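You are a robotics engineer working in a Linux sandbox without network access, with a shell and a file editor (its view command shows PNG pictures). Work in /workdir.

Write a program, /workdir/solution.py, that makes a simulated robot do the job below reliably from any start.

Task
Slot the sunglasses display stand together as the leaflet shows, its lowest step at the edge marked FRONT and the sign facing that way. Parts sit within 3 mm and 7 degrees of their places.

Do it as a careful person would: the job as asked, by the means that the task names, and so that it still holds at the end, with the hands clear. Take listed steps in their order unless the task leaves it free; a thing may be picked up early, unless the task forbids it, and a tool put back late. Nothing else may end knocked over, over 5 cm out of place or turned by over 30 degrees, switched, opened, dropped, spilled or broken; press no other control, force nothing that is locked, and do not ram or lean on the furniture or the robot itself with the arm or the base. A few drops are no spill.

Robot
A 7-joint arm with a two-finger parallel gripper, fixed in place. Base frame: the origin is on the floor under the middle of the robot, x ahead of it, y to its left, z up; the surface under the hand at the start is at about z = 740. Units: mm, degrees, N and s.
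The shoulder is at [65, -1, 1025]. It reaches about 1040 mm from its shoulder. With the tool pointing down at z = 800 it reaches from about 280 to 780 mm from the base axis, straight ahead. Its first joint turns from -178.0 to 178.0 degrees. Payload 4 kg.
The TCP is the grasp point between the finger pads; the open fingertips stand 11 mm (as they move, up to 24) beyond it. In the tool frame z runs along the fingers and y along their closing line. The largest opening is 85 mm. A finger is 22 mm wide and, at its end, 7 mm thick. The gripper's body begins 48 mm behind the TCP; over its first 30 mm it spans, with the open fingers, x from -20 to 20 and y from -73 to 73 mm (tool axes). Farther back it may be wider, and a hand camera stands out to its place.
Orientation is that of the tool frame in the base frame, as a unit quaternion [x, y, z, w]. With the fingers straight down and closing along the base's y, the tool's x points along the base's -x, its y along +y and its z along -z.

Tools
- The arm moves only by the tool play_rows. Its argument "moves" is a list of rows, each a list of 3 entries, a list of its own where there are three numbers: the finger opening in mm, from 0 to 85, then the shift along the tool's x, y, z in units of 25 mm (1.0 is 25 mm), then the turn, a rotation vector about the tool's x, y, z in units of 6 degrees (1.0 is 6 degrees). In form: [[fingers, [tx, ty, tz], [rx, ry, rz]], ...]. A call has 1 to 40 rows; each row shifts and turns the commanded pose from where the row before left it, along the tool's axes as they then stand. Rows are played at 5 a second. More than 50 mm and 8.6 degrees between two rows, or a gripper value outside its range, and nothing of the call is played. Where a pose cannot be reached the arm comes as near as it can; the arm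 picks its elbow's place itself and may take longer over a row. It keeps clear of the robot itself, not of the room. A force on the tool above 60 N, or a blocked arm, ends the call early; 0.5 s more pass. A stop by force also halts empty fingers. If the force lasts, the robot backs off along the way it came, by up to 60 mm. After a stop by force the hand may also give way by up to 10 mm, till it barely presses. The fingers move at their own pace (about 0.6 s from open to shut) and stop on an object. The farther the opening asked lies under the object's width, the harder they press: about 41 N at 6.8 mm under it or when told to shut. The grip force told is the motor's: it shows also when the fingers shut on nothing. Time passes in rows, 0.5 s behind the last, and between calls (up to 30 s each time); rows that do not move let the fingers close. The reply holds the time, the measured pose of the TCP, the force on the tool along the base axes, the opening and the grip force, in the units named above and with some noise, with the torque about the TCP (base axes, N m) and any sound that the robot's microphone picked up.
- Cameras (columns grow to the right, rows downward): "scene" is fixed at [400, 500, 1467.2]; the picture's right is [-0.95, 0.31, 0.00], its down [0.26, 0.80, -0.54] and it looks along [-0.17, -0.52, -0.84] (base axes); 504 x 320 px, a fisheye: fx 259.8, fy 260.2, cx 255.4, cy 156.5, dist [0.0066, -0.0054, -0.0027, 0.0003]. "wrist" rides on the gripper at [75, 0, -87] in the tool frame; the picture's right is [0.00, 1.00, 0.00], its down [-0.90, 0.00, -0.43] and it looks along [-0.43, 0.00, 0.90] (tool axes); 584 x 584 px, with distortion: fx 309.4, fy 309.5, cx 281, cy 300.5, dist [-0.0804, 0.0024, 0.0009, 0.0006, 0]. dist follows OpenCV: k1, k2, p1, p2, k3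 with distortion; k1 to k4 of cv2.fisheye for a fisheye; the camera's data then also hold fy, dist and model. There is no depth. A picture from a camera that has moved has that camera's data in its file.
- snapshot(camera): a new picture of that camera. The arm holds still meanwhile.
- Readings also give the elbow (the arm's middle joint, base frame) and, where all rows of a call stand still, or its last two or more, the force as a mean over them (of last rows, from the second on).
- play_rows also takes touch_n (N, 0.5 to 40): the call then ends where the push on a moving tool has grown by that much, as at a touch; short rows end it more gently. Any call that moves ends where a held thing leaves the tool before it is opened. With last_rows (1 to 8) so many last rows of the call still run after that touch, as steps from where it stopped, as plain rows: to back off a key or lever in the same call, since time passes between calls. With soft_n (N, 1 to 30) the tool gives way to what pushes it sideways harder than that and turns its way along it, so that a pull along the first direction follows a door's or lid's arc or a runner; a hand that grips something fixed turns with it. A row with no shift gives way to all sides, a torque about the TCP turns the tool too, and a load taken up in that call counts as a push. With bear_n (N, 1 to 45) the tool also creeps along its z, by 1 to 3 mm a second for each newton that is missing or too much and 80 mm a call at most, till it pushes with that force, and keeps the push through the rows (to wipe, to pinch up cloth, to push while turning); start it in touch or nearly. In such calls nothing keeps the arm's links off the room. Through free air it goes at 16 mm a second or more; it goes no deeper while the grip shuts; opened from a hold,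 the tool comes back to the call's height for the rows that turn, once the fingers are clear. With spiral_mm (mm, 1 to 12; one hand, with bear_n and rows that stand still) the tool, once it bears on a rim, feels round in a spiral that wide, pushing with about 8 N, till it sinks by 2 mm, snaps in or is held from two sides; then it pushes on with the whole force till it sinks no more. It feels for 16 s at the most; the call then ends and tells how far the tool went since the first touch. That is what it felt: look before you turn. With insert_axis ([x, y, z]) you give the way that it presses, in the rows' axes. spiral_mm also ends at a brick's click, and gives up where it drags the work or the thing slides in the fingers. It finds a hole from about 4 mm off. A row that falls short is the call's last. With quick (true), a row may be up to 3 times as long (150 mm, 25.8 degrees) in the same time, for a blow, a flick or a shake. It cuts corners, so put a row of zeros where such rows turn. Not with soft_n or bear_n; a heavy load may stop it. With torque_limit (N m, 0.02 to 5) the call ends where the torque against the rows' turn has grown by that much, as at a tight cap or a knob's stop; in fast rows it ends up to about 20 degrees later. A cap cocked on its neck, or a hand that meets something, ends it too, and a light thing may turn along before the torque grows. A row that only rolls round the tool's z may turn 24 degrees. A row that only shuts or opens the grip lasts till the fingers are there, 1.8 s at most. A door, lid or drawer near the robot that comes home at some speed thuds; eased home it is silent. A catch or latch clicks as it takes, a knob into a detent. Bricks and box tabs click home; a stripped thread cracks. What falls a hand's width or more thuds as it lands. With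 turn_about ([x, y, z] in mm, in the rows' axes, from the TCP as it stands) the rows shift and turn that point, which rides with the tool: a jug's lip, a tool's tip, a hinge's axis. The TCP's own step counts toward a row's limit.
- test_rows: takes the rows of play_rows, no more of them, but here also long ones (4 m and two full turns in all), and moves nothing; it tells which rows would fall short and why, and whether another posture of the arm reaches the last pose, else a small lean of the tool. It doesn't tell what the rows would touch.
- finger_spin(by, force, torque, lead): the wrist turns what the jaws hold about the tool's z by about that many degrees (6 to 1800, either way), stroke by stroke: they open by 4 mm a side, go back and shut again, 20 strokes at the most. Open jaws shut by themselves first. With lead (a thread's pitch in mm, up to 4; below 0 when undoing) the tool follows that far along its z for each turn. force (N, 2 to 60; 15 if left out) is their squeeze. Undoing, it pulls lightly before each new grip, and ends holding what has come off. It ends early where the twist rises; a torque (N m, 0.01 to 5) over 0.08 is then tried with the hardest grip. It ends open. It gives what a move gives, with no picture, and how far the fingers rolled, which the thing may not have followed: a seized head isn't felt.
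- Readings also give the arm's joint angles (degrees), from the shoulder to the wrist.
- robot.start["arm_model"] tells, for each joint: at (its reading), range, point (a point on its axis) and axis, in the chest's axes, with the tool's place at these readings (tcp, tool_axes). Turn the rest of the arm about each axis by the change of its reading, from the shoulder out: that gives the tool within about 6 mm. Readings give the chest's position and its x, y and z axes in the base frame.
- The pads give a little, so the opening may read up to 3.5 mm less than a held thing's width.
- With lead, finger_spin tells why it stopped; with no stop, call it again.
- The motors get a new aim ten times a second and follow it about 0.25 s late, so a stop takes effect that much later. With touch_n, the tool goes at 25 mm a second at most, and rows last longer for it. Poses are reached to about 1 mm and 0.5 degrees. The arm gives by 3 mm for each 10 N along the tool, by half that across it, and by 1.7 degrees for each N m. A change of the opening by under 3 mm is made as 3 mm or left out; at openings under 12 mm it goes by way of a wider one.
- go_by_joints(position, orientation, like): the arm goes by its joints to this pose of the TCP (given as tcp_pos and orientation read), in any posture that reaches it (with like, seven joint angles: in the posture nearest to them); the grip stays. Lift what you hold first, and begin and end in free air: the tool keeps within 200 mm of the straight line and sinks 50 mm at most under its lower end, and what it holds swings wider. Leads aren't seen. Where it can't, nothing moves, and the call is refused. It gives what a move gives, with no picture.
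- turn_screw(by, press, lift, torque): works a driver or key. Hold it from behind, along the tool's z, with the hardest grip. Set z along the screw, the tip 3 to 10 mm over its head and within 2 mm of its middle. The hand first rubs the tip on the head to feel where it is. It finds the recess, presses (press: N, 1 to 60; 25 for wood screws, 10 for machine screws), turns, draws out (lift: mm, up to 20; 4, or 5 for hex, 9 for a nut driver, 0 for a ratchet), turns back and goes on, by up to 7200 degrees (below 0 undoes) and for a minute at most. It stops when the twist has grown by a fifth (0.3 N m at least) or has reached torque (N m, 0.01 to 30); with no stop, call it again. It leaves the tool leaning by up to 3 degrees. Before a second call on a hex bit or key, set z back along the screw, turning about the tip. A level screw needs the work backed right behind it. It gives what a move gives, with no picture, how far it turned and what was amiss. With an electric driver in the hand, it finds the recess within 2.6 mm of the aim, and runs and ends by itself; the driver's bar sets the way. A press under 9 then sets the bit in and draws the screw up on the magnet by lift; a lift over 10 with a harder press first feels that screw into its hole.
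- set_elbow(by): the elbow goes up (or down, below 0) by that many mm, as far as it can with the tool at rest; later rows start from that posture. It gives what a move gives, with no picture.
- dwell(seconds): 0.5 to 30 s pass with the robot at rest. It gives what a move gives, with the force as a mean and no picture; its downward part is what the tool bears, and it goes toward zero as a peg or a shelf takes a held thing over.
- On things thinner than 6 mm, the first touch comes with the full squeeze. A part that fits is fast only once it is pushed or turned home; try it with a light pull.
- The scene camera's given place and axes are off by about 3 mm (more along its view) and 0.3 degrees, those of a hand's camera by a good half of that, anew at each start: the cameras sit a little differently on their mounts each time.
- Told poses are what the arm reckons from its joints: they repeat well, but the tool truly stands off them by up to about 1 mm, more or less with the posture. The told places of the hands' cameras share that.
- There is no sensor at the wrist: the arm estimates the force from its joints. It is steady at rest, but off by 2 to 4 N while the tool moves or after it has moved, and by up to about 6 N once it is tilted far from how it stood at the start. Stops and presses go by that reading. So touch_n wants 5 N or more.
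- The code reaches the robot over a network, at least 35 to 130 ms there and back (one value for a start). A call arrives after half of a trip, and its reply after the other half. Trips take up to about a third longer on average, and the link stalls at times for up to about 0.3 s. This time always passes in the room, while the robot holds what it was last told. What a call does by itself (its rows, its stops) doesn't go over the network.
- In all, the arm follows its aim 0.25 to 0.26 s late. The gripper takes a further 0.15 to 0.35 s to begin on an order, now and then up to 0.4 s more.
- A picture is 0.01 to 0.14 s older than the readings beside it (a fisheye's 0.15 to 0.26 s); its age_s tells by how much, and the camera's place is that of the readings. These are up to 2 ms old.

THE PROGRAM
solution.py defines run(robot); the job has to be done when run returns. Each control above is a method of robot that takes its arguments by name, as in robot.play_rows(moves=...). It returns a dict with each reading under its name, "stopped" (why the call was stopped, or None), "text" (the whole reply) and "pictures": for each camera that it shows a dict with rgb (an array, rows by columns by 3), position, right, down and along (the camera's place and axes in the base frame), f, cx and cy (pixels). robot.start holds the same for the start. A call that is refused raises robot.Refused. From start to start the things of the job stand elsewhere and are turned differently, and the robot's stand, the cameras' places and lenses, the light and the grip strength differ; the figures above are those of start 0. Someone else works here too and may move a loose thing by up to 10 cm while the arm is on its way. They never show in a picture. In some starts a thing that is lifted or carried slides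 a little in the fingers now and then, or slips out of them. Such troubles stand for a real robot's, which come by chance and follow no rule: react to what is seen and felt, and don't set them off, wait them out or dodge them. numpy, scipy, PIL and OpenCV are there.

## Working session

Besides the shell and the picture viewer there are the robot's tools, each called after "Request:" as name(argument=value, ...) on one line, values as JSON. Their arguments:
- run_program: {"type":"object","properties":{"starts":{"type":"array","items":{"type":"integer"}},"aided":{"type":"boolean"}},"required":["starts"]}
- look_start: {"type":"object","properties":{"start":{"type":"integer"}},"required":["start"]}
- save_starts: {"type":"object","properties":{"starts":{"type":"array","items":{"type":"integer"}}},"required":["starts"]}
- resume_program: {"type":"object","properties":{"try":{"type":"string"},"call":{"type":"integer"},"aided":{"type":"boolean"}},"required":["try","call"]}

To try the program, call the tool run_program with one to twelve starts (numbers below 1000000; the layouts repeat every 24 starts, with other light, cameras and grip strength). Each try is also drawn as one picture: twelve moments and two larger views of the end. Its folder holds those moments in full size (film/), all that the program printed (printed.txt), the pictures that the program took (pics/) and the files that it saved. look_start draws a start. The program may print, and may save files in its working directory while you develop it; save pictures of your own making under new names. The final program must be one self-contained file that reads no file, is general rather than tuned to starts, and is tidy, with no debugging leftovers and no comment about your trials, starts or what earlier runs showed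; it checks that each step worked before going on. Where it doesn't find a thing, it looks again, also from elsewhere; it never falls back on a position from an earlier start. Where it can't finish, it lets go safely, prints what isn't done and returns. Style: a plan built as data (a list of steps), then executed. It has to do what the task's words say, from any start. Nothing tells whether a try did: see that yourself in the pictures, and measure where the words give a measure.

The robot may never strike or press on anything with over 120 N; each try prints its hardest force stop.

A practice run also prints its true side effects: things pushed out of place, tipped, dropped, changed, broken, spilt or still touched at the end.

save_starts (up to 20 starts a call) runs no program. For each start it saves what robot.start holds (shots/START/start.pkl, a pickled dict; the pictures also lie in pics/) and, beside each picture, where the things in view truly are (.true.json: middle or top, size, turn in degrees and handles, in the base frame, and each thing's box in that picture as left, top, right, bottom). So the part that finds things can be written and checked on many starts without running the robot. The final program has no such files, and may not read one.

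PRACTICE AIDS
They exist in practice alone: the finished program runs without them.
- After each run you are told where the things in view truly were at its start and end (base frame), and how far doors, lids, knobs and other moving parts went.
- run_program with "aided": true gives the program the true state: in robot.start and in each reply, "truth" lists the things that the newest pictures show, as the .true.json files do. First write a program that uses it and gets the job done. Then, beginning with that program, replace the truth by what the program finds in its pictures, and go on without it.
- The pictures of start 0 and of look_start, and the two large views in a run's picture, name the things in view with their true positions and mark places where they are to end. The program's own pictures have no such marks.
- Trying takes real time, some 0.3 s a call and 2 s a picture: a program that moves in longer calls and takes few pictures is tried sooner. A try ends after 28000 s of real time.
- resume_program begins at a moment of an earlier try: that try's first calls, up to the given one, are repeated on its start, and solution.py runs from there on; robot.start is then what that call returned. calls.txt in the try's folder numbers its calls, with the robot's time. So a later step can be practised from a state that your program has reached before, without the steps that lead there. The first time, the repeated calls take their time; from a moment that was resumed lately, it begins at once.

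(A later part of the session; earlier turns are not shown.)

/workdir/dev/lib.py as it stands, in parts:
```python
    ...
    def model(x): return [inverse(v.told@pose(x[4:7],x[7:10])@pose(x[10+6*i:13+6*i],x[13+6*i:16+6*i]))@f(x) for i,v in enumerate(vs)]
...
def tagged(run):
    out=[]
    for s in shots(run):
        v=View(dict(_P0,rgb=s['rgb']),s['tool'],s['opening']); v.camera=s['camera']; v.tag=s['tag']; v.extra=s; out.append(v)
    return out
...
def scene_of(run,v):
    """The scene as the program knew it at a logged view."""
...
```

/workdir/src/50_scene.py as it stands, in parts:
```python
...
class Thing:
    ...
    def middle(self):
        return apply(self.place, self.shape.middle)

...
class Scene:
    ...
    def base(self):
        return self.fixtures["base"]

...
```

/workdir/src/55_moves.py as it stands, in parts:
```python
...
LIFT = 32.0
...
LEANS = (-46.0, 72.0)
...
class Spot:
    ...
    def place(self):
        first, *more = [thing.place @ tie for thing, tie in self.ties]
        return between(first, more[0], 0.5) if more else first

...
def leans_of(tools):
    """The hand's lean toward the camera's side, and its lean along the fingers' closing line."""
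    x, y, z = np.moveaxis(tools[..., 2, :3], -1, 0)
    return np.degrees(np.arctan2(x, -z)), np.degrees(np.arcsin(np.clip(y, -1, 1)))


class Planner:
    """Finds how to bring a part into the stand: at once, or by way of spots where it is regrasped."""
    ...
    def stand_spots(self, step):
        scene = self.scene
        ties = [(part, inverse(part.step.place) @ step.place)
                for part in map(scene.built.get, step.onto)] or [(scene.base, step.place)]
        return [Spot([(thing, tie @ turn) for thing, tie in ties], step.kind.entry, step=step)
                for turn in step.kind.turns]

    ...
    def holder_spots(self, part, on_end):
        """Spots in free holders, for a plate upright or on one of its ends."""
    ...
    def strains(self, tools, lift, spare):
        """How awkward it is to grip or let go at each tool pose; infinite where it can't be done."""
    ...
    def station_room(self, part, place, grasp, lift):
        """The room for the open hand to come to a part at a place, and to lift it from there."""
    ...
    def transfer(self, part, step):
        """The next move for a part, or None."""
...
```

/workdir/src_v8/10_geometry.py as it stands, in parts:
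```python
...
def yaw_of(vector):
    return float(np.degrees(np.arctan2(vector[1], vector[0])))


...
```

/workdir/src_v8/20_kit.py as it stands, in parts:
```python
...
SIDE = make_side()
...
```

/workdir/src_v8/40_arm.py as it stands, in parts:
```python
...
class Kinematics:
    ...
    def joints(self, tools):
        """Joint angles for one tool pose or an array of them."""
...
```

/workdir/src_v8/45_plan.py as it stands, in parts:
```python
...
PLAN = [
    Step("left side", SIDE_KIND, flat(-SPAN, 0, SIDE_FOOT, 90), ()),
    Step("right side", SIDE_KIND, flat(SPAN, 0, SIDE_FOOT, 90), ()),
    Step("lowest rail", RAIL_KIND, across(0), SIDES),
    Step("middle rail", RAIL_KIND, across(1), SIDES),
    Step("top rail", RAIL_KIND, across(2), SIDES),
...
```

View /workdir/runs/043_start250/film.png

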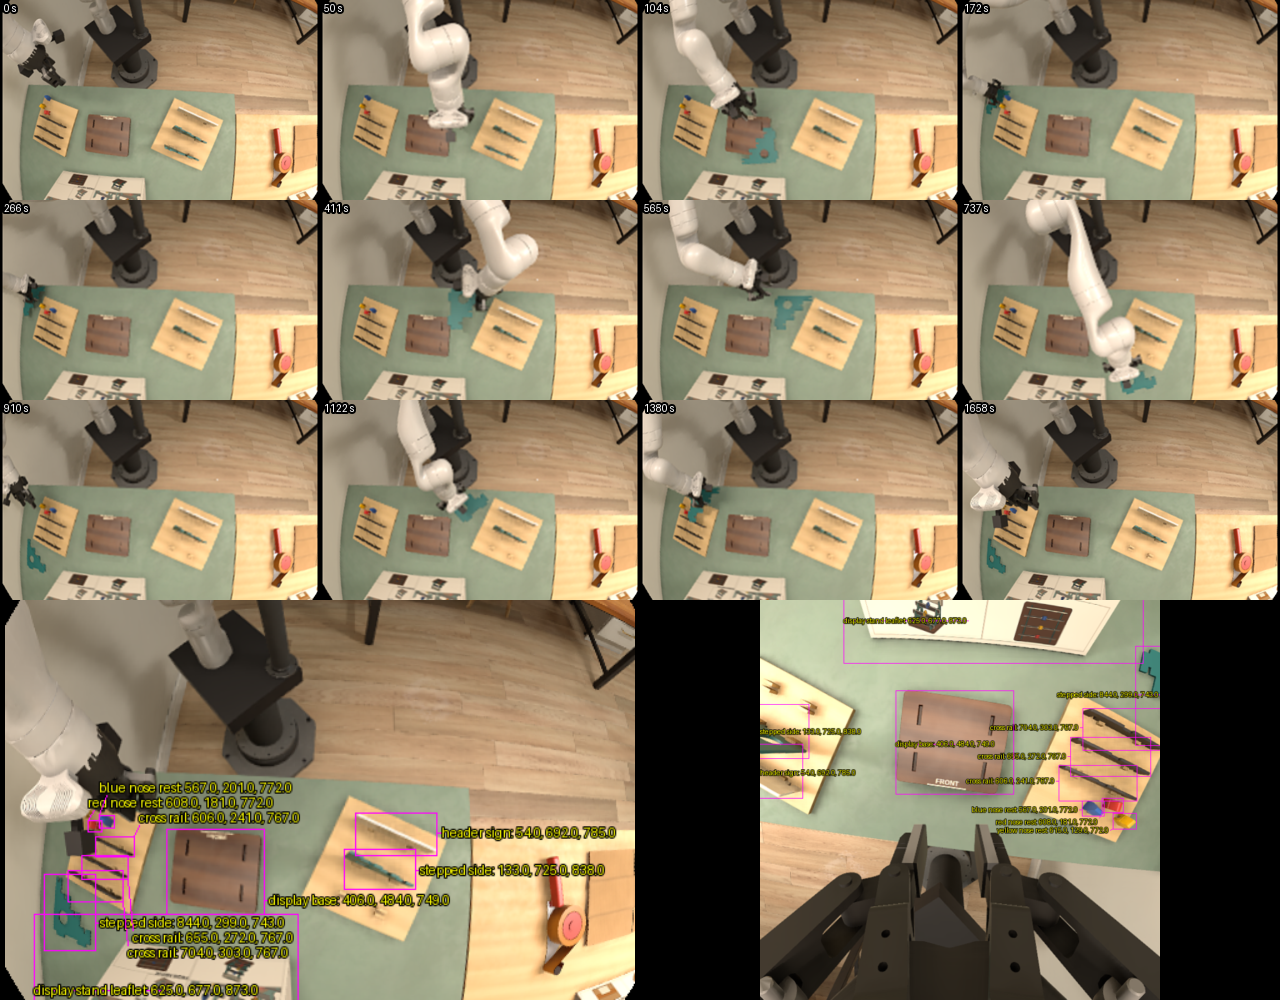

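```bash
cd /workdir/dev; grep "transfer\|TROUBLE\|settle \|slow tr" ../runs/043_start250/log.txt | sed 's/  */ /g' | cut -c1-200 | head -60; sed -n 1,98p ../src/45_plan.py
```

```text
 39.9 transfer left side lean [25. 0.] > [25. 0.] w 24 40 tcp in part [ 66. -1. 162.] lift [ 0. 0. 32.] to stand [355. 534. 747.] up [0. 0. 1.]
 69.8 TROUBLE reach<follow<travel<aim_at a move was stopped in row 4: the held thing left the tool; the commanded pose is now the measured one
 112.1 settle side False [394.8 554.2 762.3] up [0.01 1. 0.01]
 121.2 settle side True [395.3 555.6 761. ] up [ 0. 1. -0.]
 121.2 transfer left side lean [-0. 0.] > [0. 0.] w 68 82 tcp in part [ 44. 11. 113.] lift [ 0. 0. 32.] to ROUGH [712. -6. 755.] up [ 0. 1. -0.]
 201.6 settle yellow nose rest True [613.7 127.2 772. ] up [ 0. -0. 1.]
 220.8 settle blue nose rest True [566.7 199.2 774.4] up [-0.01 -0.01 1. ]
 232.8 settle side True [656.3 58.8 744. ] up [ 0.01 1. -0. ]
 232.8 transfer left side lean [-0. -0.] > [-0. -0.] w 68 82 tcp in part [ 44. 11. 113.] lift [ 0. 0. 32.] to ROUGH [726. 9. 756.] up [ 0. 1. -0.]
 281.0 settle side True [658.5 59.7 743. ] up [0. 1. 0.]
 281.0 transfer left side lean [0. 0.] > [-0. -0.] w 68 82 tcp in part [ 40. 11. 113.] lift [ 0. 0. 32.] to ROUGH [396. 743. 755.] up [0. 1. 0.]
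 334.7 settle side True [327.5 694.7 743. ] up [0. 1. 0.]
 334.7 transfer left side lean [-0. 0.] > [ 0. -0.] w 68 82 tcp in part [ 40. 11. 113.] lift [ 0. 0. 32.] to ROUGH [245. 489. 755.] up [0. 1. 0.]
 383.1 settle side True [181. 543.7 743. ] up [0. 1. 0.]
 383.1 transfer left side lean [15. 0.] > [15. 0.] w 68 82 tcp in part [ 44. 19. 111.] lift [ 0. 0. 32.] to ROUGH [331. 846. 755.] up [0. 1. 0.]
 434.4 settle side True [291.7 769.3 743. ] up [0. 1. 0.]
 434.4 transfer left side lean [5. 0.] > [5. 0.] w 24 40 tcp in part [ 66. 25. 147.] lift [ 0. 0. 32.] to ROUGH [243. 486. 755.] up [0. 1. 0.]
 493.8 settle side True [178.2 541.9 743. ] up [ 0. 1. -0.]
 493.8 transfer left side lean [-15. 0.] > [-15. 0.] w 68 82 tcp in part [ 44. 17. 111.] lift [ 0. 0. 32.] to ROUGH [400. 737. 755.] up [ 0. 1. -0.]
 519.5 TROUBLE feel<lift<take<carry a move was stopped in row 6: the held thing left the tool; the commanded pose is now the measured one
 566.5 settle side True [178.1 543.3 743. ] up [-0. 1. 0.]
 566.5 transfer left side lean [0. 0.] > [0. 0.] w 68 82 tcp in part [ 44. 11. 113.] lift [ 0. 0. 32.] to ROUGH [400. 737. 755.] up [-0. 1. 0.]
 629.5 settle side True [330.1 691.9 743. ] up [-0. 1. 0.]
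 629.5 transfer left side lean [15. -0.] > [15. -0.] w 24 40 tcp in part [ 66. 26. 151.] lift [ 0. 0. 32.] to ROUGH [334. 873. 755.] up [-0. 1. 0.]
 684.1 settle side True [313. 790.7 743. ] up [ 0. 1. -0.]
 684.1 transfer left side lean [20. 0.] > [20. 0.] w 68 82 tcp in part [ 44. 20. 113.] lift [ 0. 0. 32.] to ROUGH [328. 893. 755.] up [ 0. 1. -0.]
 722.2 settle side True [285.2 818.7 743. ] up [ 0. 1. -0.]
 722.2 transfer left side lean [25. 0.] > [25. 0.] w 68 82 tcp in part [ 44. 20. 114.] lift [ 0. 0. 32.] to ROUGH [367. 901. 755.] up [ 0. 1. -0.]
 771.8 settle side True [309.2 839.8 743. ] up [-0. 1. 0.]
 771.8 transfer left side lean [-25. 0.] > [-25. 0.] w 68 82 tcp in part [ 44. 20. 114.] lift [ 0. 0. 32.] to ROUGH [402. 734. 755.] up [-0. 1. 0.]
 822.0 settle side True [327.2 692.7 743. ] up [0. 1. 0.]
 822.0 transfer left side lean [25. 0.] > [25. 0.] w 68 82 tcp in part [ 44. 20. 114.] lift [ 0. 0. 32.] to ROUGH [902. 361. 755.] up [0. 1. 0.]
 894.9 settle side True [844.3 297.3 743. ] up [ 0. 1. -0.]
 894.9 transfer left side lean [-25. -0.] > [-25. -0.] w 68 82 tcp in part [ 44. 20. 114.] lift [ 0. 0. 32.] to ROUGH [829. 430. 755.] up [ 0. 1. -0.]
 976.1 settle rail True [702.8 302.3 769.8] up [-0. -0.02 1. ]
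 998.5 settle side True [784.9 355.2 743. ] up [ 0. 1. -0.]
 998.5 transfer left side lean [25. 0.] > [25. 0.] w 68 82 tcp in part [ 44. 20. 114.] lift [ 0. 0. 32.] to ROUGH [718. -1. 755.] up [ 0. 1. -0.]
1076.3 settle yellow nose rest True [613.8 127.2 775.4] up [0.03 0.01 1. ]
1091.7 settle side True [657.3 61.4 743. ] up [-0. 1. -0.]
1091.7 transfer left side lean [ 0. -0.] > [ 0. -0.] w 68 82 tcp in part [ 44. 11. 113.] lift [ 0. 0. 32.] to ROUGH [165. 558. 755.] up [-0. 1. -0.]
1148.9 settle side True [163.3 472.5 743. ] up [-0. 1. 0.]
1148.9 transfer left side lean [15. 0.] > [15. 0.] w 54 68 tcp in part [-50. 23. 27.] lift [ 0. 0. 32.] to ROUGH [281. 762. 755.] up [-0. 1. 0.]
1227.7 settle side True [362.8 783.1 743. ] up [ 0. 1. -0.]
1227.7 transfer left side lean [-15. 0.] > [-15. 0.] w 54 68 tcp in part [-50. 23. 27.] lift [ 0. 0. 32.] to ROUGH [273. 520. 755.] up [ 0. 1. -0.]
1322.4 settle sign True [ 52.8 689.7 787.6] up [-0.01 0.01 1. ]
1344.4 settle side False [202.7 563. 743.1] up [-0.01 1. 0.02]
1351.5 settle side True [201.8 563.6 743. ] up [-0. 1. 0.]
1351.5 transfer left side lean [0. 0.] > [0. 0.] w 68 82 tcp in part [ 44. 13. 107.] lift [ 0. 0. 32.] to ROUGH [715. -3. 755.] up [-0. 1. 0.]
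1402.2 settle side True [657.8 60.7 743. ] up [0. 1. 0.]
1402.2 transfer left side lean [-0. 0.] > [-0. 0.] w 68 82 tcp in part [ 44. 13. 107.] lift [ 0. 0. 32.] to ROUGH [272. 518. 755.] up [0. 1. 0.]
1456.2 settle side True [200.8 563.5 743. ] up [0. 1. 0.]
1456.2 transfer left side lean [35. -0.] > [35. -0.] w 68 82 tcp in part [44. 20. 97.] lift [ 0. 0. 32.] to ROUGH [300. 725. 755.] up [0. 1. 0.]
1529.7 settle side True [365.4 782.7 743. ] up [ 0. 1. -0.]
1529.7 transfer left side lean [-35. 0.] > [-35. 0.] w 68 82 tcp in part [44. 20. 97.] lift [ 0. 0. 32.] to ROUGH [272. 518. 755.] up [ 0. 1. -0.]
1597.2 settle side True [197.4 561.3 743. ] up [0. 1. 0.]
1597.2 transfer left side lean [25. 0.] > [25. 0.] w 68 82 tcp in part [ 44. 20. 114.] lift [ 0. 0. 32.] to ROUGH [906. 356. 755.] up [0. 1. 0.]
# ---------------------------------------------------------------- kinds of parts and the plan

Grasp = collections.namedtuple("Grasp", "hand width opening cost grazes", defaults=[False])
Step = collections.namedtuple("Step", "name kind place onto")


class Kind:
    """A kind of part: its grasps, how deep it enters the stand, and the holders it comes in."""

    def __init__(self, name, shape, colours, grasps, entry, reversible, holders=()):
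        self.name, self.shape, self.colours, self.grasps = name, shape, colours, grasps
        self.entry, self.holders = entry, holders
        self.turns = [pose(), HALF_TURN] if reversible else [pose()]
        self.hands = np.array([grasp.hand for grasp in grasps])


def pinches(frame, depth, width, spare, cost, leans=range(-180, 180, 5)):
    """Grasps from all round the frame's y axis, with the fingertips this deep beyond it."""
    reach = pose((depth - fingertip(width)) * Z)
    return [Grasp(frame @ hand_pose((0, 0, 0), yaw, lean) @ reach, width, width + spare, cost)
            for yaw, lean in itertools.product((0, 180), leans)]


def skims(frame, width, spare, cost):
    """Grasps on the edges of a plate that lies flat in the frame, with the pads grazing the ground."""
    return [grasp._replace(grazes=True)
            for face in (frame, frame @ pose(turn=180 * X)) for lean in range(-55, 56, 5)
            for grasp in pinches(face @ pose(11 * abs(np.sin(np.radians(lean))) * Z),
                                 0, width, spare, cost, [lean])]


def side_grasps():
    """Grasps on the edges of a side's post; for when it lies flat, also on those of its steps."""
    grasps = [grasp for lean in range(-60, 81, 5) for grasp in
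              pinches(flat(66, 0, 160, 90), 22, 24, 16, abs(lean - 28) / 2, [lean])]
    for x, z, width, spare, cost in ((66, 145, 24, 16, 36), (44, 107, 68, 14, 26)):
        grasps += pinches(flat(x, 0, z + 6, 90), 6, width, spare, cost)
        grasps += skims(flat(x, 0, z, 90) @ pose(turn=90 * Y), width, spare, cost + 4)
    return grasps + skims(pose((-45, 0, 27), 90 * X), 54, 14, 40)


def cross_grasps(height, face_spots, edge_spots):
    """Grasps on a rail's or the sign's faces, and on its long edges for when it lies flat."""
    grasps = []
    for (x, z), depth, spare in itertools.product(face_spots, (11, 5), (12, 8)):
        cost = abs(x) / 5 + (11 - depth) / 2 + 12 - spare
        grasps += pinches(flat(x, 0, z), depth, 6, spare, cost, range(-180, 180, 6))
    for x in edge_spots:
        frame = pose((x, 0, height / 2), 90 * X)
        grasps += pinches(frame, 8, height, 14, 10 + abs(x) / 5)
        grasps += skims(frame, height, 14, 15 + abs(x) / 5)
    return grasps


def rest_grasps():
    """Grasps on a nose rest: high on its gables, or from all round by gables, flanks or ends."""
    grasps = [grasp for spare in (10, 6) for grasp in
              pinches(flat(0, 0, 27), 5, 20, spare, 10 - spare, range(-24, 37, 12))]
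    pairs = ((flat(0, 0, 17), 20, 8), (flat(0, 0, 13, 90), 22, 9), (pose(20 * Z, 90 * X), 40, 20))
    for (frame, width, cost), depth in itertools.product(pairs, (5, 2.5, 0, -2.5)):
        grasps += pinches(frame, depth, width, 9, cost + 1.5 * (5 - depth))
    return grasps


def across(step):
    """Where a rail or the sign sits in the notches of one of the sides' steps."""
    _, y, top = STEPS[step]
    return flat(0, y, SIDE_FOOT + top + CROSS_FOOT)


RAIL_GRASPS = cross_grasps(30, [(x, 15) for x in (0, -14, 14, -27, 27)] + [(-45, 23), (45, 23)],
                           (-81, -64, -52, -40, -28, 28, 40, 52, 64, 81))
SIGN_GRASPS = cross_grasps(66, [(x, 48) for x in (0, -25, 25)], (-76, -60, -45, -28, -10, 10, 28, 45, 60, 76))
REST_GRASPS = rest_grasps()
SIDE_KIND = Kind("side", SIDE, ("teal",), side_grasps(), 12, False, SIDE_HOLDERS)
RAIL_KIND = Kind("rail", RAIL, ("black", "grey"), RAIL_GRASPS, 30, True, RAIL_HOLDERS)
SIGN_KIND = Kind("sign", SIGN, ("white", "cream"), SIGN_GRASPS, 30, False, SIGN_HOLDERS)
PLATE_KINDS = [SIGN_KIND, SIDE_KIND, RAIL_KIND]
REST_KINDS = [Kind(f"{colour} nose rest", REST, (colour,), REST_GRASPS, 20, True)
              for colour in ("red", "yellow", "blue")]
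ON_SEAT = flat(0, 0, SEAT - REST_SLOT)
# How a rest may sit, from its place on the seat: well, caught on the seat's rim, or tipped into it.
PERCHES = [pose(REST.middle + (way * x, 0, z), way * tilt * Y) @ pose(-REST.middle) for way in (-1, 1)
           for x, z, tilt in ((0.7, 0, 0), (4, 8, 0), (3, 6, -8), (0, 4, -15), (0, 3, -23), (-2, 3, -32))]
SIDES = ("left side", "right side")

# The leaflet's steps, with each part's place in the frame of the base, whose FRONT is toward -y.
PLAN = [
    Step("left side", SIDE_KIND, flat(-SPAN, 0, SIDE_FOOT, 90), ()),
    Step("right side", SIDE_KIND, flat(SPAN, 0, SIDE_FOOT, 90), ()),
    Step("lowest rail", RAIL_KIND, across(0), SIDES),
    Step("middle rail", RAIL_KIND, across(1), SIDES),
    Step("top rail", RAIL_KIND, across(2), SIDES),
    Step("red nose rest", REST_KINDS[0], across(0) @ ON_SEAT, ("lowest rail",)),
    Step("yellow nose rest", REST_KINDS[1], across(1) @ ON_SEAT, ("middle rail",)),
    Step("blue nose rest", REST_KINDS[2], across(2) @ ON_SEAT, ("top rail",)),
    Step("sign", SIGN_KIND, across(3), SIDES),
]
```

```bash
cd /workdir/dev; sed -n 60,140p lib.py | sed -n 40,100p
```

```text
    for i in idx:
        v=vs[i]; e=v.extra; items=[(globals()[n],p) for n,p,k,l in e['things'] if len(globals()[n].points)]
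        if e['load']: items.append((globals()[e['load'][0]],v.tool@e['load'][1]))
        im=draw(v,items if overlay else [],2,crop); im=cv2.resize(im,(size,size*im.shape[0]//im.shape[1]),interpolation=cv2.INTER_AREA)
        cv2.putText(im,f'{i} {v.tag[:28]}',(5,15),0,.5,(0,0,255)); ims.append(im)
    tile(ims,cols)
def scene_of(run,v):
    """The scene as the program knew it at a logged view."""
    s=int(run.split('start')[-1]); sc=Scene(Kinematics(startof(s%24))); K={k.name:k for k in PLATE_KINDS+REST_KINDS}
    N={'BASE':'base','RAIL_BOARD':'rail board','SIDE_BOARD':'side board','LEAFLET':'leaflet','WALL':'wall','TABLE':'table','COLUMN':'column'}
    for n,p,k,l in v.extra['things']:
        t=Thing(globals()[n],p,K.get(k))
        if not k: sc.fixtures[N[n]]=t
        elif l: sc.loose.append(t)
        else: t.step=PLAN[len(sc.built)]; sc.built[t.step.name]=t
    sc.table_frame=sc.base.place; sc.table_extent=v.extra.get('extent',np.array([[-590,-226],[595,500]]))
    return sc
def eyes_of(run,v):
    e=Surveyor(None,scene_of(run,v)); e.palette=Palette(tagged(run)[0]); return e
def simulate(sc,step,part,tool):
    pl=Planner(sc); line=''; t0=time.time(); ok=False
    for k in range(5):
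        f=pl.transfer(part,step)
        if not f: line+=' FAIL'; break
        g,lift,spot,tip=f; target=spot.place; part.place=part.place@tip; line+=' T%.0f'%turn_of(tip)[0] if gap(tip,pose())[1]>1 else ''
        try:
            p1=sc.path(tool,part.place@g.hand@pose(-APPROACH*Z),g.opening)
            sc.loose.remove(part); sc.load=part; part.hold=inverse(g.hand)
            p2=sc.path(shifted(part.place@g.hand,lift),shifted(target@g.hand,spot.rise),g.width)
        except Trouble: pass
        if not(p1 and p2): line+=' NOPATH'; p1=p2=[]
        a,b=leans_of(part.place@g.hand)[0],leans_of(target@g.hand)[0]
        line+=' '+('' if spot.step else 'R' if spot.rough else 'H' if spot.entry else 'U' if target[2,2]>.9 else 'L')+f'{a:.0f}'+(f'>{b:.0f}' if abs(a-b)>3 else '')+(f'w{g.width}' if g.width not in (6,20,24) else '')+('~' if np.linalg.norm(lift)>33 else '')+(f'({len(p1)}{len(p2)})' if max(len(p1),len(p2))>3 else '')
        sc.load=None; tool=target@g.hand@pose(-APPROACH*Z); part.place=target
        if part not in sc.loose: sc.loose.append(part)
        if spot.step: ok=True; break
        if spot.rough: part.place=flat(*part.middle[:2],740,yaw_of(target[:,0]))@stance(part.shape,90*X)
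        elif target[2,2]>.9 and part.shape is REST: part.place=flat(*target[:2,3],740,yaw_of(target[:,0]))
    sc.loose.remove(part); part.place=pl.stand_spots(step)[0].place; part.step=step; sc.built[step.name]=part
    return line+(f'[{time.time()-t0:.0f}s]' if time.time()-t0>6 else ''),tool
```

```bash
cd /workdir/dev; grep "look#.*reach_for" ../runs/043_start250/log.txt | awk '{print $2}' | tr '\n' ' '; cat > f1.py <<'E'
from lib import *
import lib
run='043_start250'; vs=tagged(run)
idx=[i for i,v in enumerate(vs) if v.tag.startswith('reach_for')][1:9]
for R in (52,62):
    lib.FOREARM_RADIUS=R
    for i in idx:
        sc=scene_of(run,vs[i]); part=[p for p in sc.loose if p.shape is SIDE and not p.stands][0]
        pl=Planner(sc); t=time.time(); f=pl.transfer(part,PLAN[0])
        print(R,i,part.middle.round(),f and ('rough' if f.spot.rough else 'stand' if f.spot.step else 'holder' if f.spot.entry else 'table'),np.round(leans_of(part.place@f.grasp.hand)),np.round(leans_of(f.spot.place@f.grasp.hand)),round(time.time()-t,1))
E
python3 f1.py; ls *.py
```

```text
look#7 look#15 look#22 look#25 look#28 look#31 look#34 look#37 look#43 look#46 look#49 look#52 look#55 look#58 look#61 look#66 look#71 look#74 look#77 look#83 look#86 look#89 look#92 look#95 52 15 [395. 556. 761.] rough [0. 0.] [-0. -0.] 1.1
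52 22 [656.  59. 744.] rough [0. 0.] [0. 0.] 1.1
52 25 [659.  60. 743.] rough [-0.  0.] [0. 0.] 1.2
52 28 [328. 695. 743.] rough [0. 0.] [-0.  0.] 1.3
52 31 [181. 544. 743.] rough [15.  0.] [15.  0.] 1.1
52 34 [292. 769. 743.] rough [15.  0.] [15.  0.] 0.9
52 37 [178. 542. 743.] rough [15.  0.] [15. -0.] 1.2
52 43 [178. 543. 743.] rough [-0. -0.] [-0. -0.] 1.2
62 15 [395. 556. 761.] rough [0. 0.] [-0. -0.] 1.1
62 22 [656.  59. 744.] rough [0. 0.] [0. 0.] 1.1
62 25 [659.  60. 743.] rough [-0.  0.] [0. 0.] 1.1
62 28 [328. 695. 743.] rough [0. 0.] [-0.  0.] 1.3
62 31 [181. 544. 743.] rough [15.  0.] [15.  0.] 1.0
62 34 [292. 769. 743.] rough [15.  0.] [15.  0.] 0.9
62 37 [178. 542. 743.] rough [15.  0.] [15. -0.] 1.2
62 43 [178. 543. 743.] rough [-0. -0.] [-0. -0.] 1.1
armmodel.py
cls.py
debug.py
e.py
e1.py
e_wall.py
ed.py
exp1.py
exp2.py
explib.py
f1.py
falltest.py
final_a.py
h.py
holds.py
leaf.py
lib.py
m.py
mont.py
p.py
plantest.py
rect.py
s.py
st.py
sum.py
t.py
t2.py
w1.py
w2.py
w3.py
```

```bash
cd /workdir/dev; cat falltest.py; sed -n 1,171p ../src/20_kit.py; sed -n 76,100p lib.py
```

```text
from lib import *
from multiprocessing import Pool
def one(job):
    k,seed=job; r=np.random.default_rng(seed*10+k); s=[0,2,5,7,8,12,14,22][seed%8]
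    sc=truth_scene(s); pl=Planner(sc)
    sc.loose=[p for p in sc.loose if p.shape is not REST]
    for step in PLAN[:k]:
        p=[p for p in sc.loose if p.kind is step.kind]
        p=p[0] if p else Thing(REST,None,step.kind)
        if p in sc.loose: sc.loose.remove(p)
        p.place=pl.stand_spots(step)[0].place; p.step=step; sc.built[step.name]=p
    step=PLAN[k]; part=[p for p in sc.loose if p.kind is step.kind][0]; oth=sc.others(part)
    while 1:
        pt=apply(sc.base.place,(r.uniform(-50,380)*(1 if step.kind is RAIL_KIND else -1),r.uniform(-130,110),0))
        place=flat(*pt,r.uniform(0,360))@stance(part.shape,r.choice([-90,90])*X)
        for h in (0,12,18,22,34):
            c=clearance(part.shape,shifted(place,h*Z),oth,5)
            if c>-.1: break
        if -.1<c<.1: break
    part.place=shifted(place,h*Z)
    l,_=simulate(sc,step,part,hand_pose(sc.base.place[:3,3]+(0,0,300),sc.model.bearing(sc.base.place[:3,3])))
    return f'{seed}h{h}:{l}'
if __name__=='__main__':
  with Pool(2) as P:
    for k in map(int,sys.argv[2:]): print(PLAN[k].name,' | '.join(P.map(one,[(k,s) for s in range(int(sys.argv[1]))],1)),flush=True)
# ---------------------------------------------------------------- the kit
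# Each part's frame has x along its length, y through its thickness, z up from its foot.

TABLE_Z = 740.0
HALF = 3.0
BASE_TOP = 18.0
BOARD_TOP = 12.0
SPAN = 70.0
TAB = 13.2
STEPS = ((-78, -56, 53.5), (-34, -12, 91.5), (10, 32, 129.5), (54, 66, 171.5))
NOTCH_HALF = 3.6
SIDE_NOTCH = 14.0
CROSS_NOTCH = 16.0
SEAT = 22.0
REST_SLOT = 12.0
SIDE_FOOT = 6.6
CROSS_FOOT = -29.1

# A holder on a parts board: two pairs of blocks at -x and x, along a slot at y.
Holder = collections.namedtuple("Holder", "x y half height")
RAIL_HOLDERS = [Holder(50, y, 7, 10) for y in (-20, 38, 96)]
SIDE_HOLDERS = [Holder(45, y, 12, 22) for y in (5, 85)]
SIGN_HOLDERS = [Holder(50, -80, 7, 10)]


def make_base():
    corners = ((93, 76), (-93, 76), (-93, -76), (93, -76))
    outline = [p for k, c in enumerate(corners) for p in arc(c, 12, 90 * k, 90 * k + 90)]
    edges = ring([(x, y, BASE_TOP) for x, y in outline])
    for x, y in itertools.product((-SPAN, SPAN), (-45, 45)):
        edges += ring([(x + 3.6 * i, y + 18.7 * j, BASE_TOP)
                       for i, j in ((-1, -1), (1, -1), (1, 1), (-1, 1))])
    solids = [box((-105, 105), (-88, 88), (0, SIDE_FOOT))]
    solids += [box(xs, (-88, 88), (0, BASE_TOP)) for xs in ((-105, -73.6), (-66.4, 66.4), (73.6, 105))]
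    solids += [box((-105, 105), ys, (0, BASE_TOP)) for ys in ((-88, -63.7), (-26.3, 26.3), (63.7, 88))]
    return Shape(edges, solids, 4.0)


def make_side():
    outline, across, solids = [], [], []
    ends = [first for first, _, _ in STEPS[1:]] + [78]
    for (first, notch, top), last in zip(STEPS, ends):
        floor, left, right = top - SIDE_NOTCH, notch - NOTCH_HALF, notch + NOTCH_HALF
        outline += [(first, top), (left - 1, top), (left, top - 3), (left, floor),
                    (right, floor), (right, top - 3), (right + 1, top), (last, top)]
        across += [(first, top), (left - 1, top), (right + 1, top)]
        solids += [box((first, left), (-HALF, HALF), (TAB, top)),
                   box((right, min(last + 1, 78)), (-HALF, HALF), (TAB, top)),
                   box((first, 78), (-HALF, HALF), (TAB, floor))]
    foot = [(78, TAB), (63, TAB), (63, 3), (61, 0), (29, 0), (27, 3), (27, TAB)]
    solids += [box((x - 18, x + 18), (-HALF, HALF), (0, TAB + 1)) for x in (-45, 45)]
    return Plate(outline + mirrored(foot), HALF, across + [(78, STEPS[-1][2])], solids,
                 [arc((36, 61), 20, 0, 360, 18)[:-1]])


def make_cross(height, radius, seat):
    """A rail or the sign: a plate with two notches from below, and a seat on top or none."""
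    left, right = SPAN - NOTCH_HALF, SPAN + NOTCH_HALF
    half = [(left - 1, 0), (left, 3), (left, CROSS_NOTCH), (right, CROSS_NOTCH), (right, 3),
            (right + 1, 0)] + arc((92 - radius, radius), radius, -90, 0, 2)
    half += arc((92 - radius, height - radius), radius, 0, 90, 3)
    across = [(92 - 0.03 * radius, height - 0.8 * radius)]
    if seat:
        half += [(13, height), (12, height - 2), (12, SEAT)]
        across += [(13, height)]
    top = [(92, height - radius), (92 - radius, height)]
    solids = [box((-left, left), (-HALF, HALF), (0, SEAT if seat else height))]
    for way in (-1, 1):
        inner = 12 if seat else 0
        solids += [prism([(way * x, z) for x, z in piece], HALF) for piece in (
            [(inner, height), (inner, CROSS_NOTCH), (92, CROSS_NOTCH)] + top,
            [(right, 0), (92 - radius, 0), (92, radius), (92, CROSS_NOTCH + 1), (right, CROSS_NOTCH + 1)])]
    return Plate(mirrored(half), HALF, mirrored(across), solids)


def make_rest():
    """A slotted block under a wedge that overhangs it a little; its two gables are flat."""
    half = [(10.2, 0), (10.2, 17.5), (10.9, 19.2), (4, 38.7), (2.8, 39.8)]
    edges = plate_edges(mirrored(half), 9.75, mirrored([(10.8, 18.6), (3.5, 39.5)]))
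    slot = mirrored([(9.75, 0), (3.9, 0), (3.4, 2), (3.4, REST_SLOT)])
    for x in (-10.2, 10.2):
        points = [(x, y, z) for y, z in slot]
        edges += list(zip(points, points[1:]))
    return Shape(edges, [prism(mirrored(half[:2] + [(10.2, 20)]), 9.75),
                         prism(mirrored([(10.3, 17.7)] + half[2:]), 9.75)], 2.0)


def make_board(holders):
    """A parts board with blocks that hold plates upright."""
    def rim(xs, ys, z):
        return ring([(xs[i], ys[j], z) for i, j in ((0, 0), (1, 0), (1, 1), (0, 1))])

    solids = [box((-125, 125), (-125, 125), (0, BOARD_TOP))]
    edges = rim((-125, 125), (-125, 125), BOARD_TOP)
    for (x, y, half, height), i, j in itertools.product(holders, (-1, 1), (-1, 1)):
        xs, ys = (i * x - half, i * x + half), (y + j * 3.6, y + j * 11.6)
        solids.append(box(xs, ys, (BOARD_TOP, BOARD_TOP + height)))
        edges += rim(xs, ys, BOARD_TOP + height)
    return Shape(edges, solids, 5.0)


def make_leaflet():
    """A folded sheet that stands like a tent; its frame lies in the middle of its front foot."""
    front = ring([(-210, 0, 0), (210, 0, 0), (210, 96, 265), (-210, 96, 265)])
    tent = [(x, y, z) for x in (-210, 210) for y, z in ((0, 0), (96, 265), (193, 0))]
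    return Shape(front, [np.array(tent, float)], 8.0)


def stance(shape, turn):
    """The pose in which a shape, so turned, rests on a level with its middle over the origin."""
    turned = pose(turn=turn)
    x, y, _ = apply(turned, shape.middle)
    return shifted(turned, (-x, -y, -apply(turned, shape.corners)[:, 2].min()))


LEAFLET = make_leaflet()
BASE = make_base()
SIDE = make_side()
RAIL = make_cross(30, 3, seat=True)
SIGN = make_cross(66, 5, seat=False)
REST = make_rest()
REST_STANCES = [stance(REST, turn) for turn in ((0, 0, 0), (90, 0, 0), (0, 90, 0), (0, 109, 0))]
RAIL_BOARD = make_board(RAIL_HOLDERS)
SIDE_BOARD = make_board(SIGN_HOLDERS + SIDE_HOLDERS)


# ---------------------------------------------------------------- the hand

MOUNT = pose_of(Rotation.from_matrix([[0, -0.9027, -0.4302], [1, 0, 0], [0, -0.4302, 0.9027]])
                .as_matrix(), (74.7, 1.55, -88.3))
PAD_LENGTH = 37.5


def fingertip(opening):
    """How far the fingertips stand beyond the TCP."""
    return min(np.sqrt(57.15 ** 2 - (opening / 2 - 4.9) ** 2) - 32.1, 24.0)


@functools.cache
def hand_shape(opening):
    """The fingers, their links and the palm, with the rims of the pads as edges."""
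    inner, tip = opening / 2, fingertip(opening)
    edges, solids = [], [box((-20, 20), (-40, 40), (-80, -48))]
    for way in (-1, 1):
        def piece(half, outline):
            return np.array([(x, way * y, z) for x in (-half, half) for y, z in outline])

        root = tip - PAD_LENGTH
        solids += [
            piece(11, [(inner, tip), (inner + 7, tip), (inner + 7, root), (inner, root)]),
            piece(8, [(inner, tip - 3), (inner + 12, tip - 3), (inner + 16, root), (inner, root)]),
            piece(19.5, [(inner + 1, root - 2), (inner + 15, root), (19, -70), (5, -70)]),
            piece(14, [(inner + 4, root), (inner + 30, root - 6), (inner + 33, root - 14),
                       (62 + inner / 4, -78), (10, -78)])]
        edges += ring([(x, way * inner, z) for x, z in ((11, root), (11, tip), (-11, tip), (-11, root))])
    return Shape(edges, solids, 2.0)


def drum(radius, zs):
    return np.array([(x, y, z) for x, y in arc((0, 0), radius, 0, 360, 10)[:-1] for z in zs])


HAND_BULK = [drum(43, (-78, -90)), drum(55, (-81, -110)), drum(50, (-110, -350)),
             apply(MOUNT, box((-26, 26), (-26, 26), (-34, 4))),
             box((30, 85), (-26, 26), (-150, -105)), box((30, 90), (-52, 52), (-215, -150))]


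@functools.cache
def hand_hull(opening):
    """The whole hand, with its camera and the wrist behind it."""
    return Shape([], hand_shape(opening).solids + HAND_BULK)
def startview(s):
    st=startof(s); return View(st['pictures']['wrist'],pose_of(Rotation.from_quat(st['orientation']).as_matrix(),st['tcp_pos']),85.)
def truth_scene(s,upto=0):
    st=startof(s); sc=Scene(Kinematics(st)); T=truthof(s)
    b=[t for t in T if t['name']=='display base']
    if not b: return None
    B=flat(*b[0]['centre'][:2],740,b[0]['yaw']); sc.fixtures['base']=Thing(BASE,B)
    sc.table_frame=B; sc.table_extent=np.array([[-590,-226],[595,500]]); sc.fixtures['wall']=Thing(WALL,B@pose((595,0,0)))
    P=B@flat(290,-20,0); Q=B@flat(-350,-20,0); L=B@flat(0,205,0)
    for t in T:
        F=flat(*t['centre'][:2],740,t['yaw'])
        if t['name'].startswith('right'): P=F
        if t['name'].startswith('left'): Q=F
        if 'leaflet' in t['name']: L=F@pose((0,-96,0))
    sc.fixtures.update({'rail board':Thing(RAIL_BOARD,P),'side board':Thing(SIDE_BOARD,Q),'leaflet':Thing(LEAFLET,L)})
    sc.loose=[Thing(SIDE,Q@flat(0,h.y,12),SIDE_KIND) for h in SIDE_HOLDERS]+[Thing(RAIL,P@flat(0,h.y,12),RAIL_KIND) for h in RAIL_HOLDERS]+[Thing(SIGN,Q@flat(0,-80,12),SIGN_KIND)]
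    for k in REST_KINDS:
        t=[t for t in T if t['name']==k.name][0]; z=t['centre'][2]
        i=0 if t['tilt']<20 else 3 if t['tilt']>100 else 2 if z==751 else 1
        sc.loose.append(Thing(REST,flat(*t['centre'][:2],752 if z>765 else 740,t['yaw']+(90 if i==1 else 0))@REST_STANCES[i],k))
    return sc
def show(run,idx,cols=3,size=500,overlay=True,crop=None):
    vs=tagged(run); ims=[]
    for i in idx:
        v=vs[i]; e=v.extra; items=[(globals()[n],p) for n,p,k,l in e['things'] if len(globals()[n].points)]
```

```bash
cd /workdir/dev; cat > f2.py <<'E'
from lib import *
run='043_start250'; vs=tagged(run)
sc=scene_of(run,vs[28]); part=[p for p in sc.loose if p.shape is SIDE and not p.stands][0]
pl=Planner(sc); G=part.kind.grasps
print('shoulder',sc.model.shoulder,'base',sc.base.place[:3,3], sc.model.lowest, sc.model.highest)
flatlean=[leans_of(part.place@g.hand) for g in G]
ok=[k for k,(l,t) in enumerate(flatlean) if LEANS[0]<l<LEANS[1] and abs(t)<50]
print(len(G),len(ok))
for nm,spots in (('left',pl.stand_spots(PLAN[0])),('right',pl.stand_spots(PLAN[1])),('holder',pl.holder_spots(part,False))):
  for sp in spots:
    print(nm,sp.place[:3,3].round(),round(yaw_of(sp.place[:,0])))
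    for k in ok:
        g=G[k]; t=sp.place@g.hand; l,ti=leans_of(t)
        if LEANS[0]<l<LEANS[1] and abs(ti)<50 and (g.grazes or 0) and g.width!=54:
            s=pl.strains(t[None],sp.rise,0)[0]
            if g.width==24 or 1: print('   w',g.width,'pick %.0f put %.0f'%(flatlean[k][0],l),'strain %.0f'%s,'room %.1f'%pl.station_room(part,sp.place,g,sp.rise),sc.model.joints(t).round(), 'pickstrain %.0f'%pl.strains((part.place@g.hand)[None],LIFT*Z,0)[0])
E
python3 f2.py | head -120
```

```text
shoulder [  59.7   -0.1 1024.7] base [403.4  484.45 740.  ] [-169.   -6. -175.    8. -144.   20. -154.] [169. 125. 175. 145. 144. 117. 154.]
622 239
left [354. 534. 747.] 45
   w 24 pick -45 put 45 strain inf room 0.0 [  77.   82.    0.    0.   43.  118. -109.] pickstrain 18
   w 24 pick -40 put 50 strain inf room 0.0 [  79.   84.    0.    0.   47.  119. -108.] pickstrain 20
   w 24 pick -35 put 55 strain inf room 0.0 [  80.   86.    0.    0.   51.  120. -108.] pickstrain inf
   w 24 pick -30 put 60 strain inf room 0.0 [  80.   88.    0.    0.   56.  122. -107.] pickstrain inf
   w 24 pick -25 put 65 strain inf room 0.0 [  81.   89.    0.    0.   60.  123. -107.] pickstrain 14
   w 24 pick -20 put 70 strain inf room 0.0 [  82.   91.    0.    0.   65.  124. -106.] pickstrain 8
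   w 24 pick 45 put -45 strain inf room 0.0 [ 77.  82.   0.   0.  43. 118.  71.] pickstrain 17
   w 24 pick 50 put -40 strain inf room 0.0 [ 76.  81.   0.   0.  38. 117.  71.] pickstrain inf
   w 24 pick 55 put -35 strain inf room 0.0 [ 75.  79.   0.   0.  33. 115.  71.] pickstrain inf
   w 68 pick -45 put 45 strain inf room 0.0 [  78.   85.    0.    0.   41.  116. -111.] pickstrain 19
   w 68 pick -40 put 50 strain inf room 0.0 [  79.   87.    0.    0.   46.  118. -111.] pickstrain 20
   w 68 pick -35 put 55 strain inf room 0.0 [  80.   89.    0.    0.   50.  119. -111.] pickstrain 19
   w 68 pick -30 put 60 strain inf room 0.0 [  81.   91.    0.    0.   54.  120. -111.] pickstrain 15
   w 68 pick -25 put 65 strain inf room 0.0 [  82.   92.    0.    0.   58.  122. -110.] pickstrain 10
   w 68 pick -20 put 70 strain inf room 0.0 [  82.   94.    0.    0.   63.  123. -109.] pickstrain 5
   w 68 pick 45 put -45 strain inf room 0.0 [ 78.  85.   0.   0.  41. 116.  69.] pickstrain 17
   w 68 pick 50 put -40 strain inf room 0.0 [ 77.  84.   0.   0.  37. 115.  69.] pickstrain 18
   w 68 pick 55 put -35 strain inf room 0.0 [ 75.  82.   0.   2.  32. 112.  68.] pickstrain inf
right [453. 435. 747.] 45
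   w 24 pick -45 put 45 strain inf room -1.0 [  68.   70.    0.   28.   41.  100. -112.] pickstrain 18
   w 24 pick -40 put 50 strain inf room -1.0 [  69.   73.    0.   24.   46.  103. -112.] pickstrain 20
   w 24 pick -35 put 55 strain inf room -1.0 [  70.   77.    0.   20.   50.  106. -111.] pickstrain inf
   w 24 pick -30 put 60 strain inf room -1.0 [  71.   81.    0.   15.   55.  109. -109.] pickstrain inf
   w 24 pick -25 put 65 strain inf room 0.0 [  72.   86.    0.    7.   61.  113. -106.] pickstrain 14
   w 24 pick -20 put 70 strain inf room 0.0 [  73.   91.    0.    0.   67.  116. -102.] pickstrain 8
   w 24 pick 45 put -45 strain inf room -1.0 [ 68.  70.   0.  28.  41. 100.  68.] pickstrain 17
   w 24 pick 50 put -40 strain inf room -1.0 [66. 67.  0. 31. 37. 97. 69.] pickstrain inf
   w 24 pick 55 put -35 strain 11 room 7.0 [64. 64.  0. 33. 33. 95. 70.] pickstrain inf
   w 68 pick -45 put 45 strain 9 room 7.0 [  68.   67.    0.   42.   41.   92. -120.] pickstrain 19
   w 68 pick -40 put 50 strain 13 room 7.0 [  69.   70.    0.   39.   44.   95. -121.] pickstrain 20
   w 68 pick -35 put 55 strain 17 room 7.0 [  71.   73.    0.   36.   48.   98. -121.] pickstrain 19
   w 68 pick -30 put 60 strain inf room 7.0 [  72.   77.    0.   33.   52.  102. -121.] pickstrain 15
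   w 68 pick -25 put 65 strain inf room -1.0 [  73.   80.    0.   29.   56.  105. -120.] pickstrain 10
   w 68 pick -20 put 70 strain inf room -1.0 [  73.   84.    0.   25.   60.  108. -119.] pickstrain 5
   w 68 pick 45 put -45 strain 12 room 7.0 [68. 67.  0. 42. 41. 92. 60.] pickstrain 17
   w 68 pick 50 put -40 strain 9 room 7.0 [66. 64.  0. 45. 37. 89. 62.] pickstrain 18
   w 68 pick 55 put -35 strain 7 room 7.0 [65. 62.  0. 47. 33. 85. 63.] pickstrain inf
holder [203. 755. 752.] -67
   w 24 pick -45 put 45 strain inf room 0.0 [ 64.  83.   0.   0. -36. 128. 125.] pickstrain 18
   w 24 pick -40 put 50 strain inf room 0.0 [ 63.  84.   0.   0. -40. 130. 123.] pickstrain 20
   w 24 pick -35 put 55 strain inf room 0.0 [ 62.  86.   0.   0. -44. 132. 122.] pickstrain inf
   w 24 pick -30 put 60 strain inf room 0.0 [ 61.  88.   0.   0. -49. 134. 120.] pickstrain inf
   w 24 pick -25 put 65 strain inf room 0.0 [ 61.  89.   0.   0. -54. 136. 117.] pickstrain 14
   w 24 pick -20 put 70 strain inf room 0.0 [ 61.  91.   0.   0. -58. 138. 115.] pickstrain 8
   w 24 pick 45 put -45 strain inf room 0.0 [ 64.  83.   0.   0. -36. 128. -55.] pickstrain 17
   w 24 pick 50 put -40 strain inf room 0.0 [ 64.  82.   0.   0. -32. 126. -54.] pickstrain inf
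   w 24 pick 55 put -35 strain inf room 0.0 [ 65.  80.   0.   0. -28. 124. -53.] pickstrain inf
   w 68 pick -45 put 45 strain inf room 0.0 [ 65.  86.   0.   0. -35. 125. 125.] pickstrain 19
   w 68 pick -40 put 50 strain inf room 0.0 [ 64.  87.   0.   0. -39. 127. 124.] pickstrain 20
   w 68 pick -35 put 55 strain inf room 0.0 [ 63.  89.   0.   0. -44. 130. 123.] pickstrain 19
   w 68 pick -30 put 60 strain inf room 0.0 [ 63.  90.   0.   0. -48. 132. 121.] pickstrain 15
   w 68 pick -25 put 65 strain inf room 0.0 [ 62.  92.   0.   0. -52. 133. 119.] pickstrain 10
   w 68 pick -20 put 70 strain inf room 0.0 [ 62.  93.   0.   0. -57. 135. 117.] pickstrain 5
   w 68 pick 45 put -45 strain inf room 0.0 [ 65.  86.   0.   0. -35. 125. -55.] pickstrain 17
   w 68 pick 50 put -40 strain inf room 0.0 [ 66.  85.   0.   0. -31. 123. -54.] pickstrain 18
   w 68 pick 55 put -35 strain inf room 0.0 [ 67.  83.   0.   0. -27. 121. -53.] pickstrain inf
holder [203. 755. 752.] 113
   w 24 pick -45 put 45 strain inf room 0.0 [ 98.  82.  -0.   0.  43.  86. -74.] pickstrain 18
   w 24 pick -40 put 50 strain inf room -1.0 [100.  77.  -0.  14.  49.  79. -82.] pickstrain 20
   w 24 pick -35 put 55 strain 17 room 7.0 [101.  76.  -0.  20.  56.  77. -89.] pickstrain inf
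   w 24 pick -30 put 60 strain 17 room 7.0 [102.  77.  -0.  24.  62.  76. -94.] pickstrain inf
   w 24 pick -25 put 65 strain 19 room 7.0 [103.  78.  -0.  26.  67.  76. -99.] pickstrain 14
   w 24 pick -20 put 70 strain 22 room 7.0 [ 104.   79.   -0.   28.   73.   76. -103.] pickstrain 8
   w 24 pick 45 put -45 strain inf room 0.0 [ 98.  82.  -0.   0.  43.  86. 106.] pickstrain 17
   w 24 pick 50 put -40 strain inf room 0.0 [ 97.  80.  -0.   0.  38.  87. 109.] pickstrain inf
   w 24 pick 55 put -35 strain inf room 0.0 [ 95.  79.  -0.   0.  33.  89. 111.] pickstrain inf
   w 68 pick -45 put 45 strain 9 room 7.0 [ 98.  72.  -0.  29.  46.  71. -87.] pickstrain 19
   w 68 pick -40 put 50 strain 11 room 6.3 [ 99.  72.  -0.  33.  52.  70. -93.] pickstrain 20
   w 68 pick -35 put 55 strain 14 room 2.3 [100.  73.  -0.  35.  59.  69. -99.] pickstrain 19
   w 68 pick -30 put 60 strain 16 room 1.8 [ 102.   74.   -0.   37.   65.   70. -104.] pickstrain 15
   w 68 pick -25 put 65 strain 19 room 0.0 [ 102.   76.   -0.   38.   70.   71. -109.] pickstrain 10
   w 68 pick -20 put 70 strain 22 room 0.0 [ 103.   78.   -0.   38.   76.   73. -113.] pickstrain 5
   w 68 pick 45 put -45 strain 12 room 7.0 [98. 72. -0. 29. 46. 71. 93.] pickstrain 17
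   w 68 pick 50 put -40 strain 12 room 7.0 [96. 73. -0. 24. 40. 74. 99.] pickstrain 18
   w 68 pick 55 put -35 strain inf room -1.0 [ 94.  75.  -0.  15.  34.  79. 105.] pickstrain inf
```

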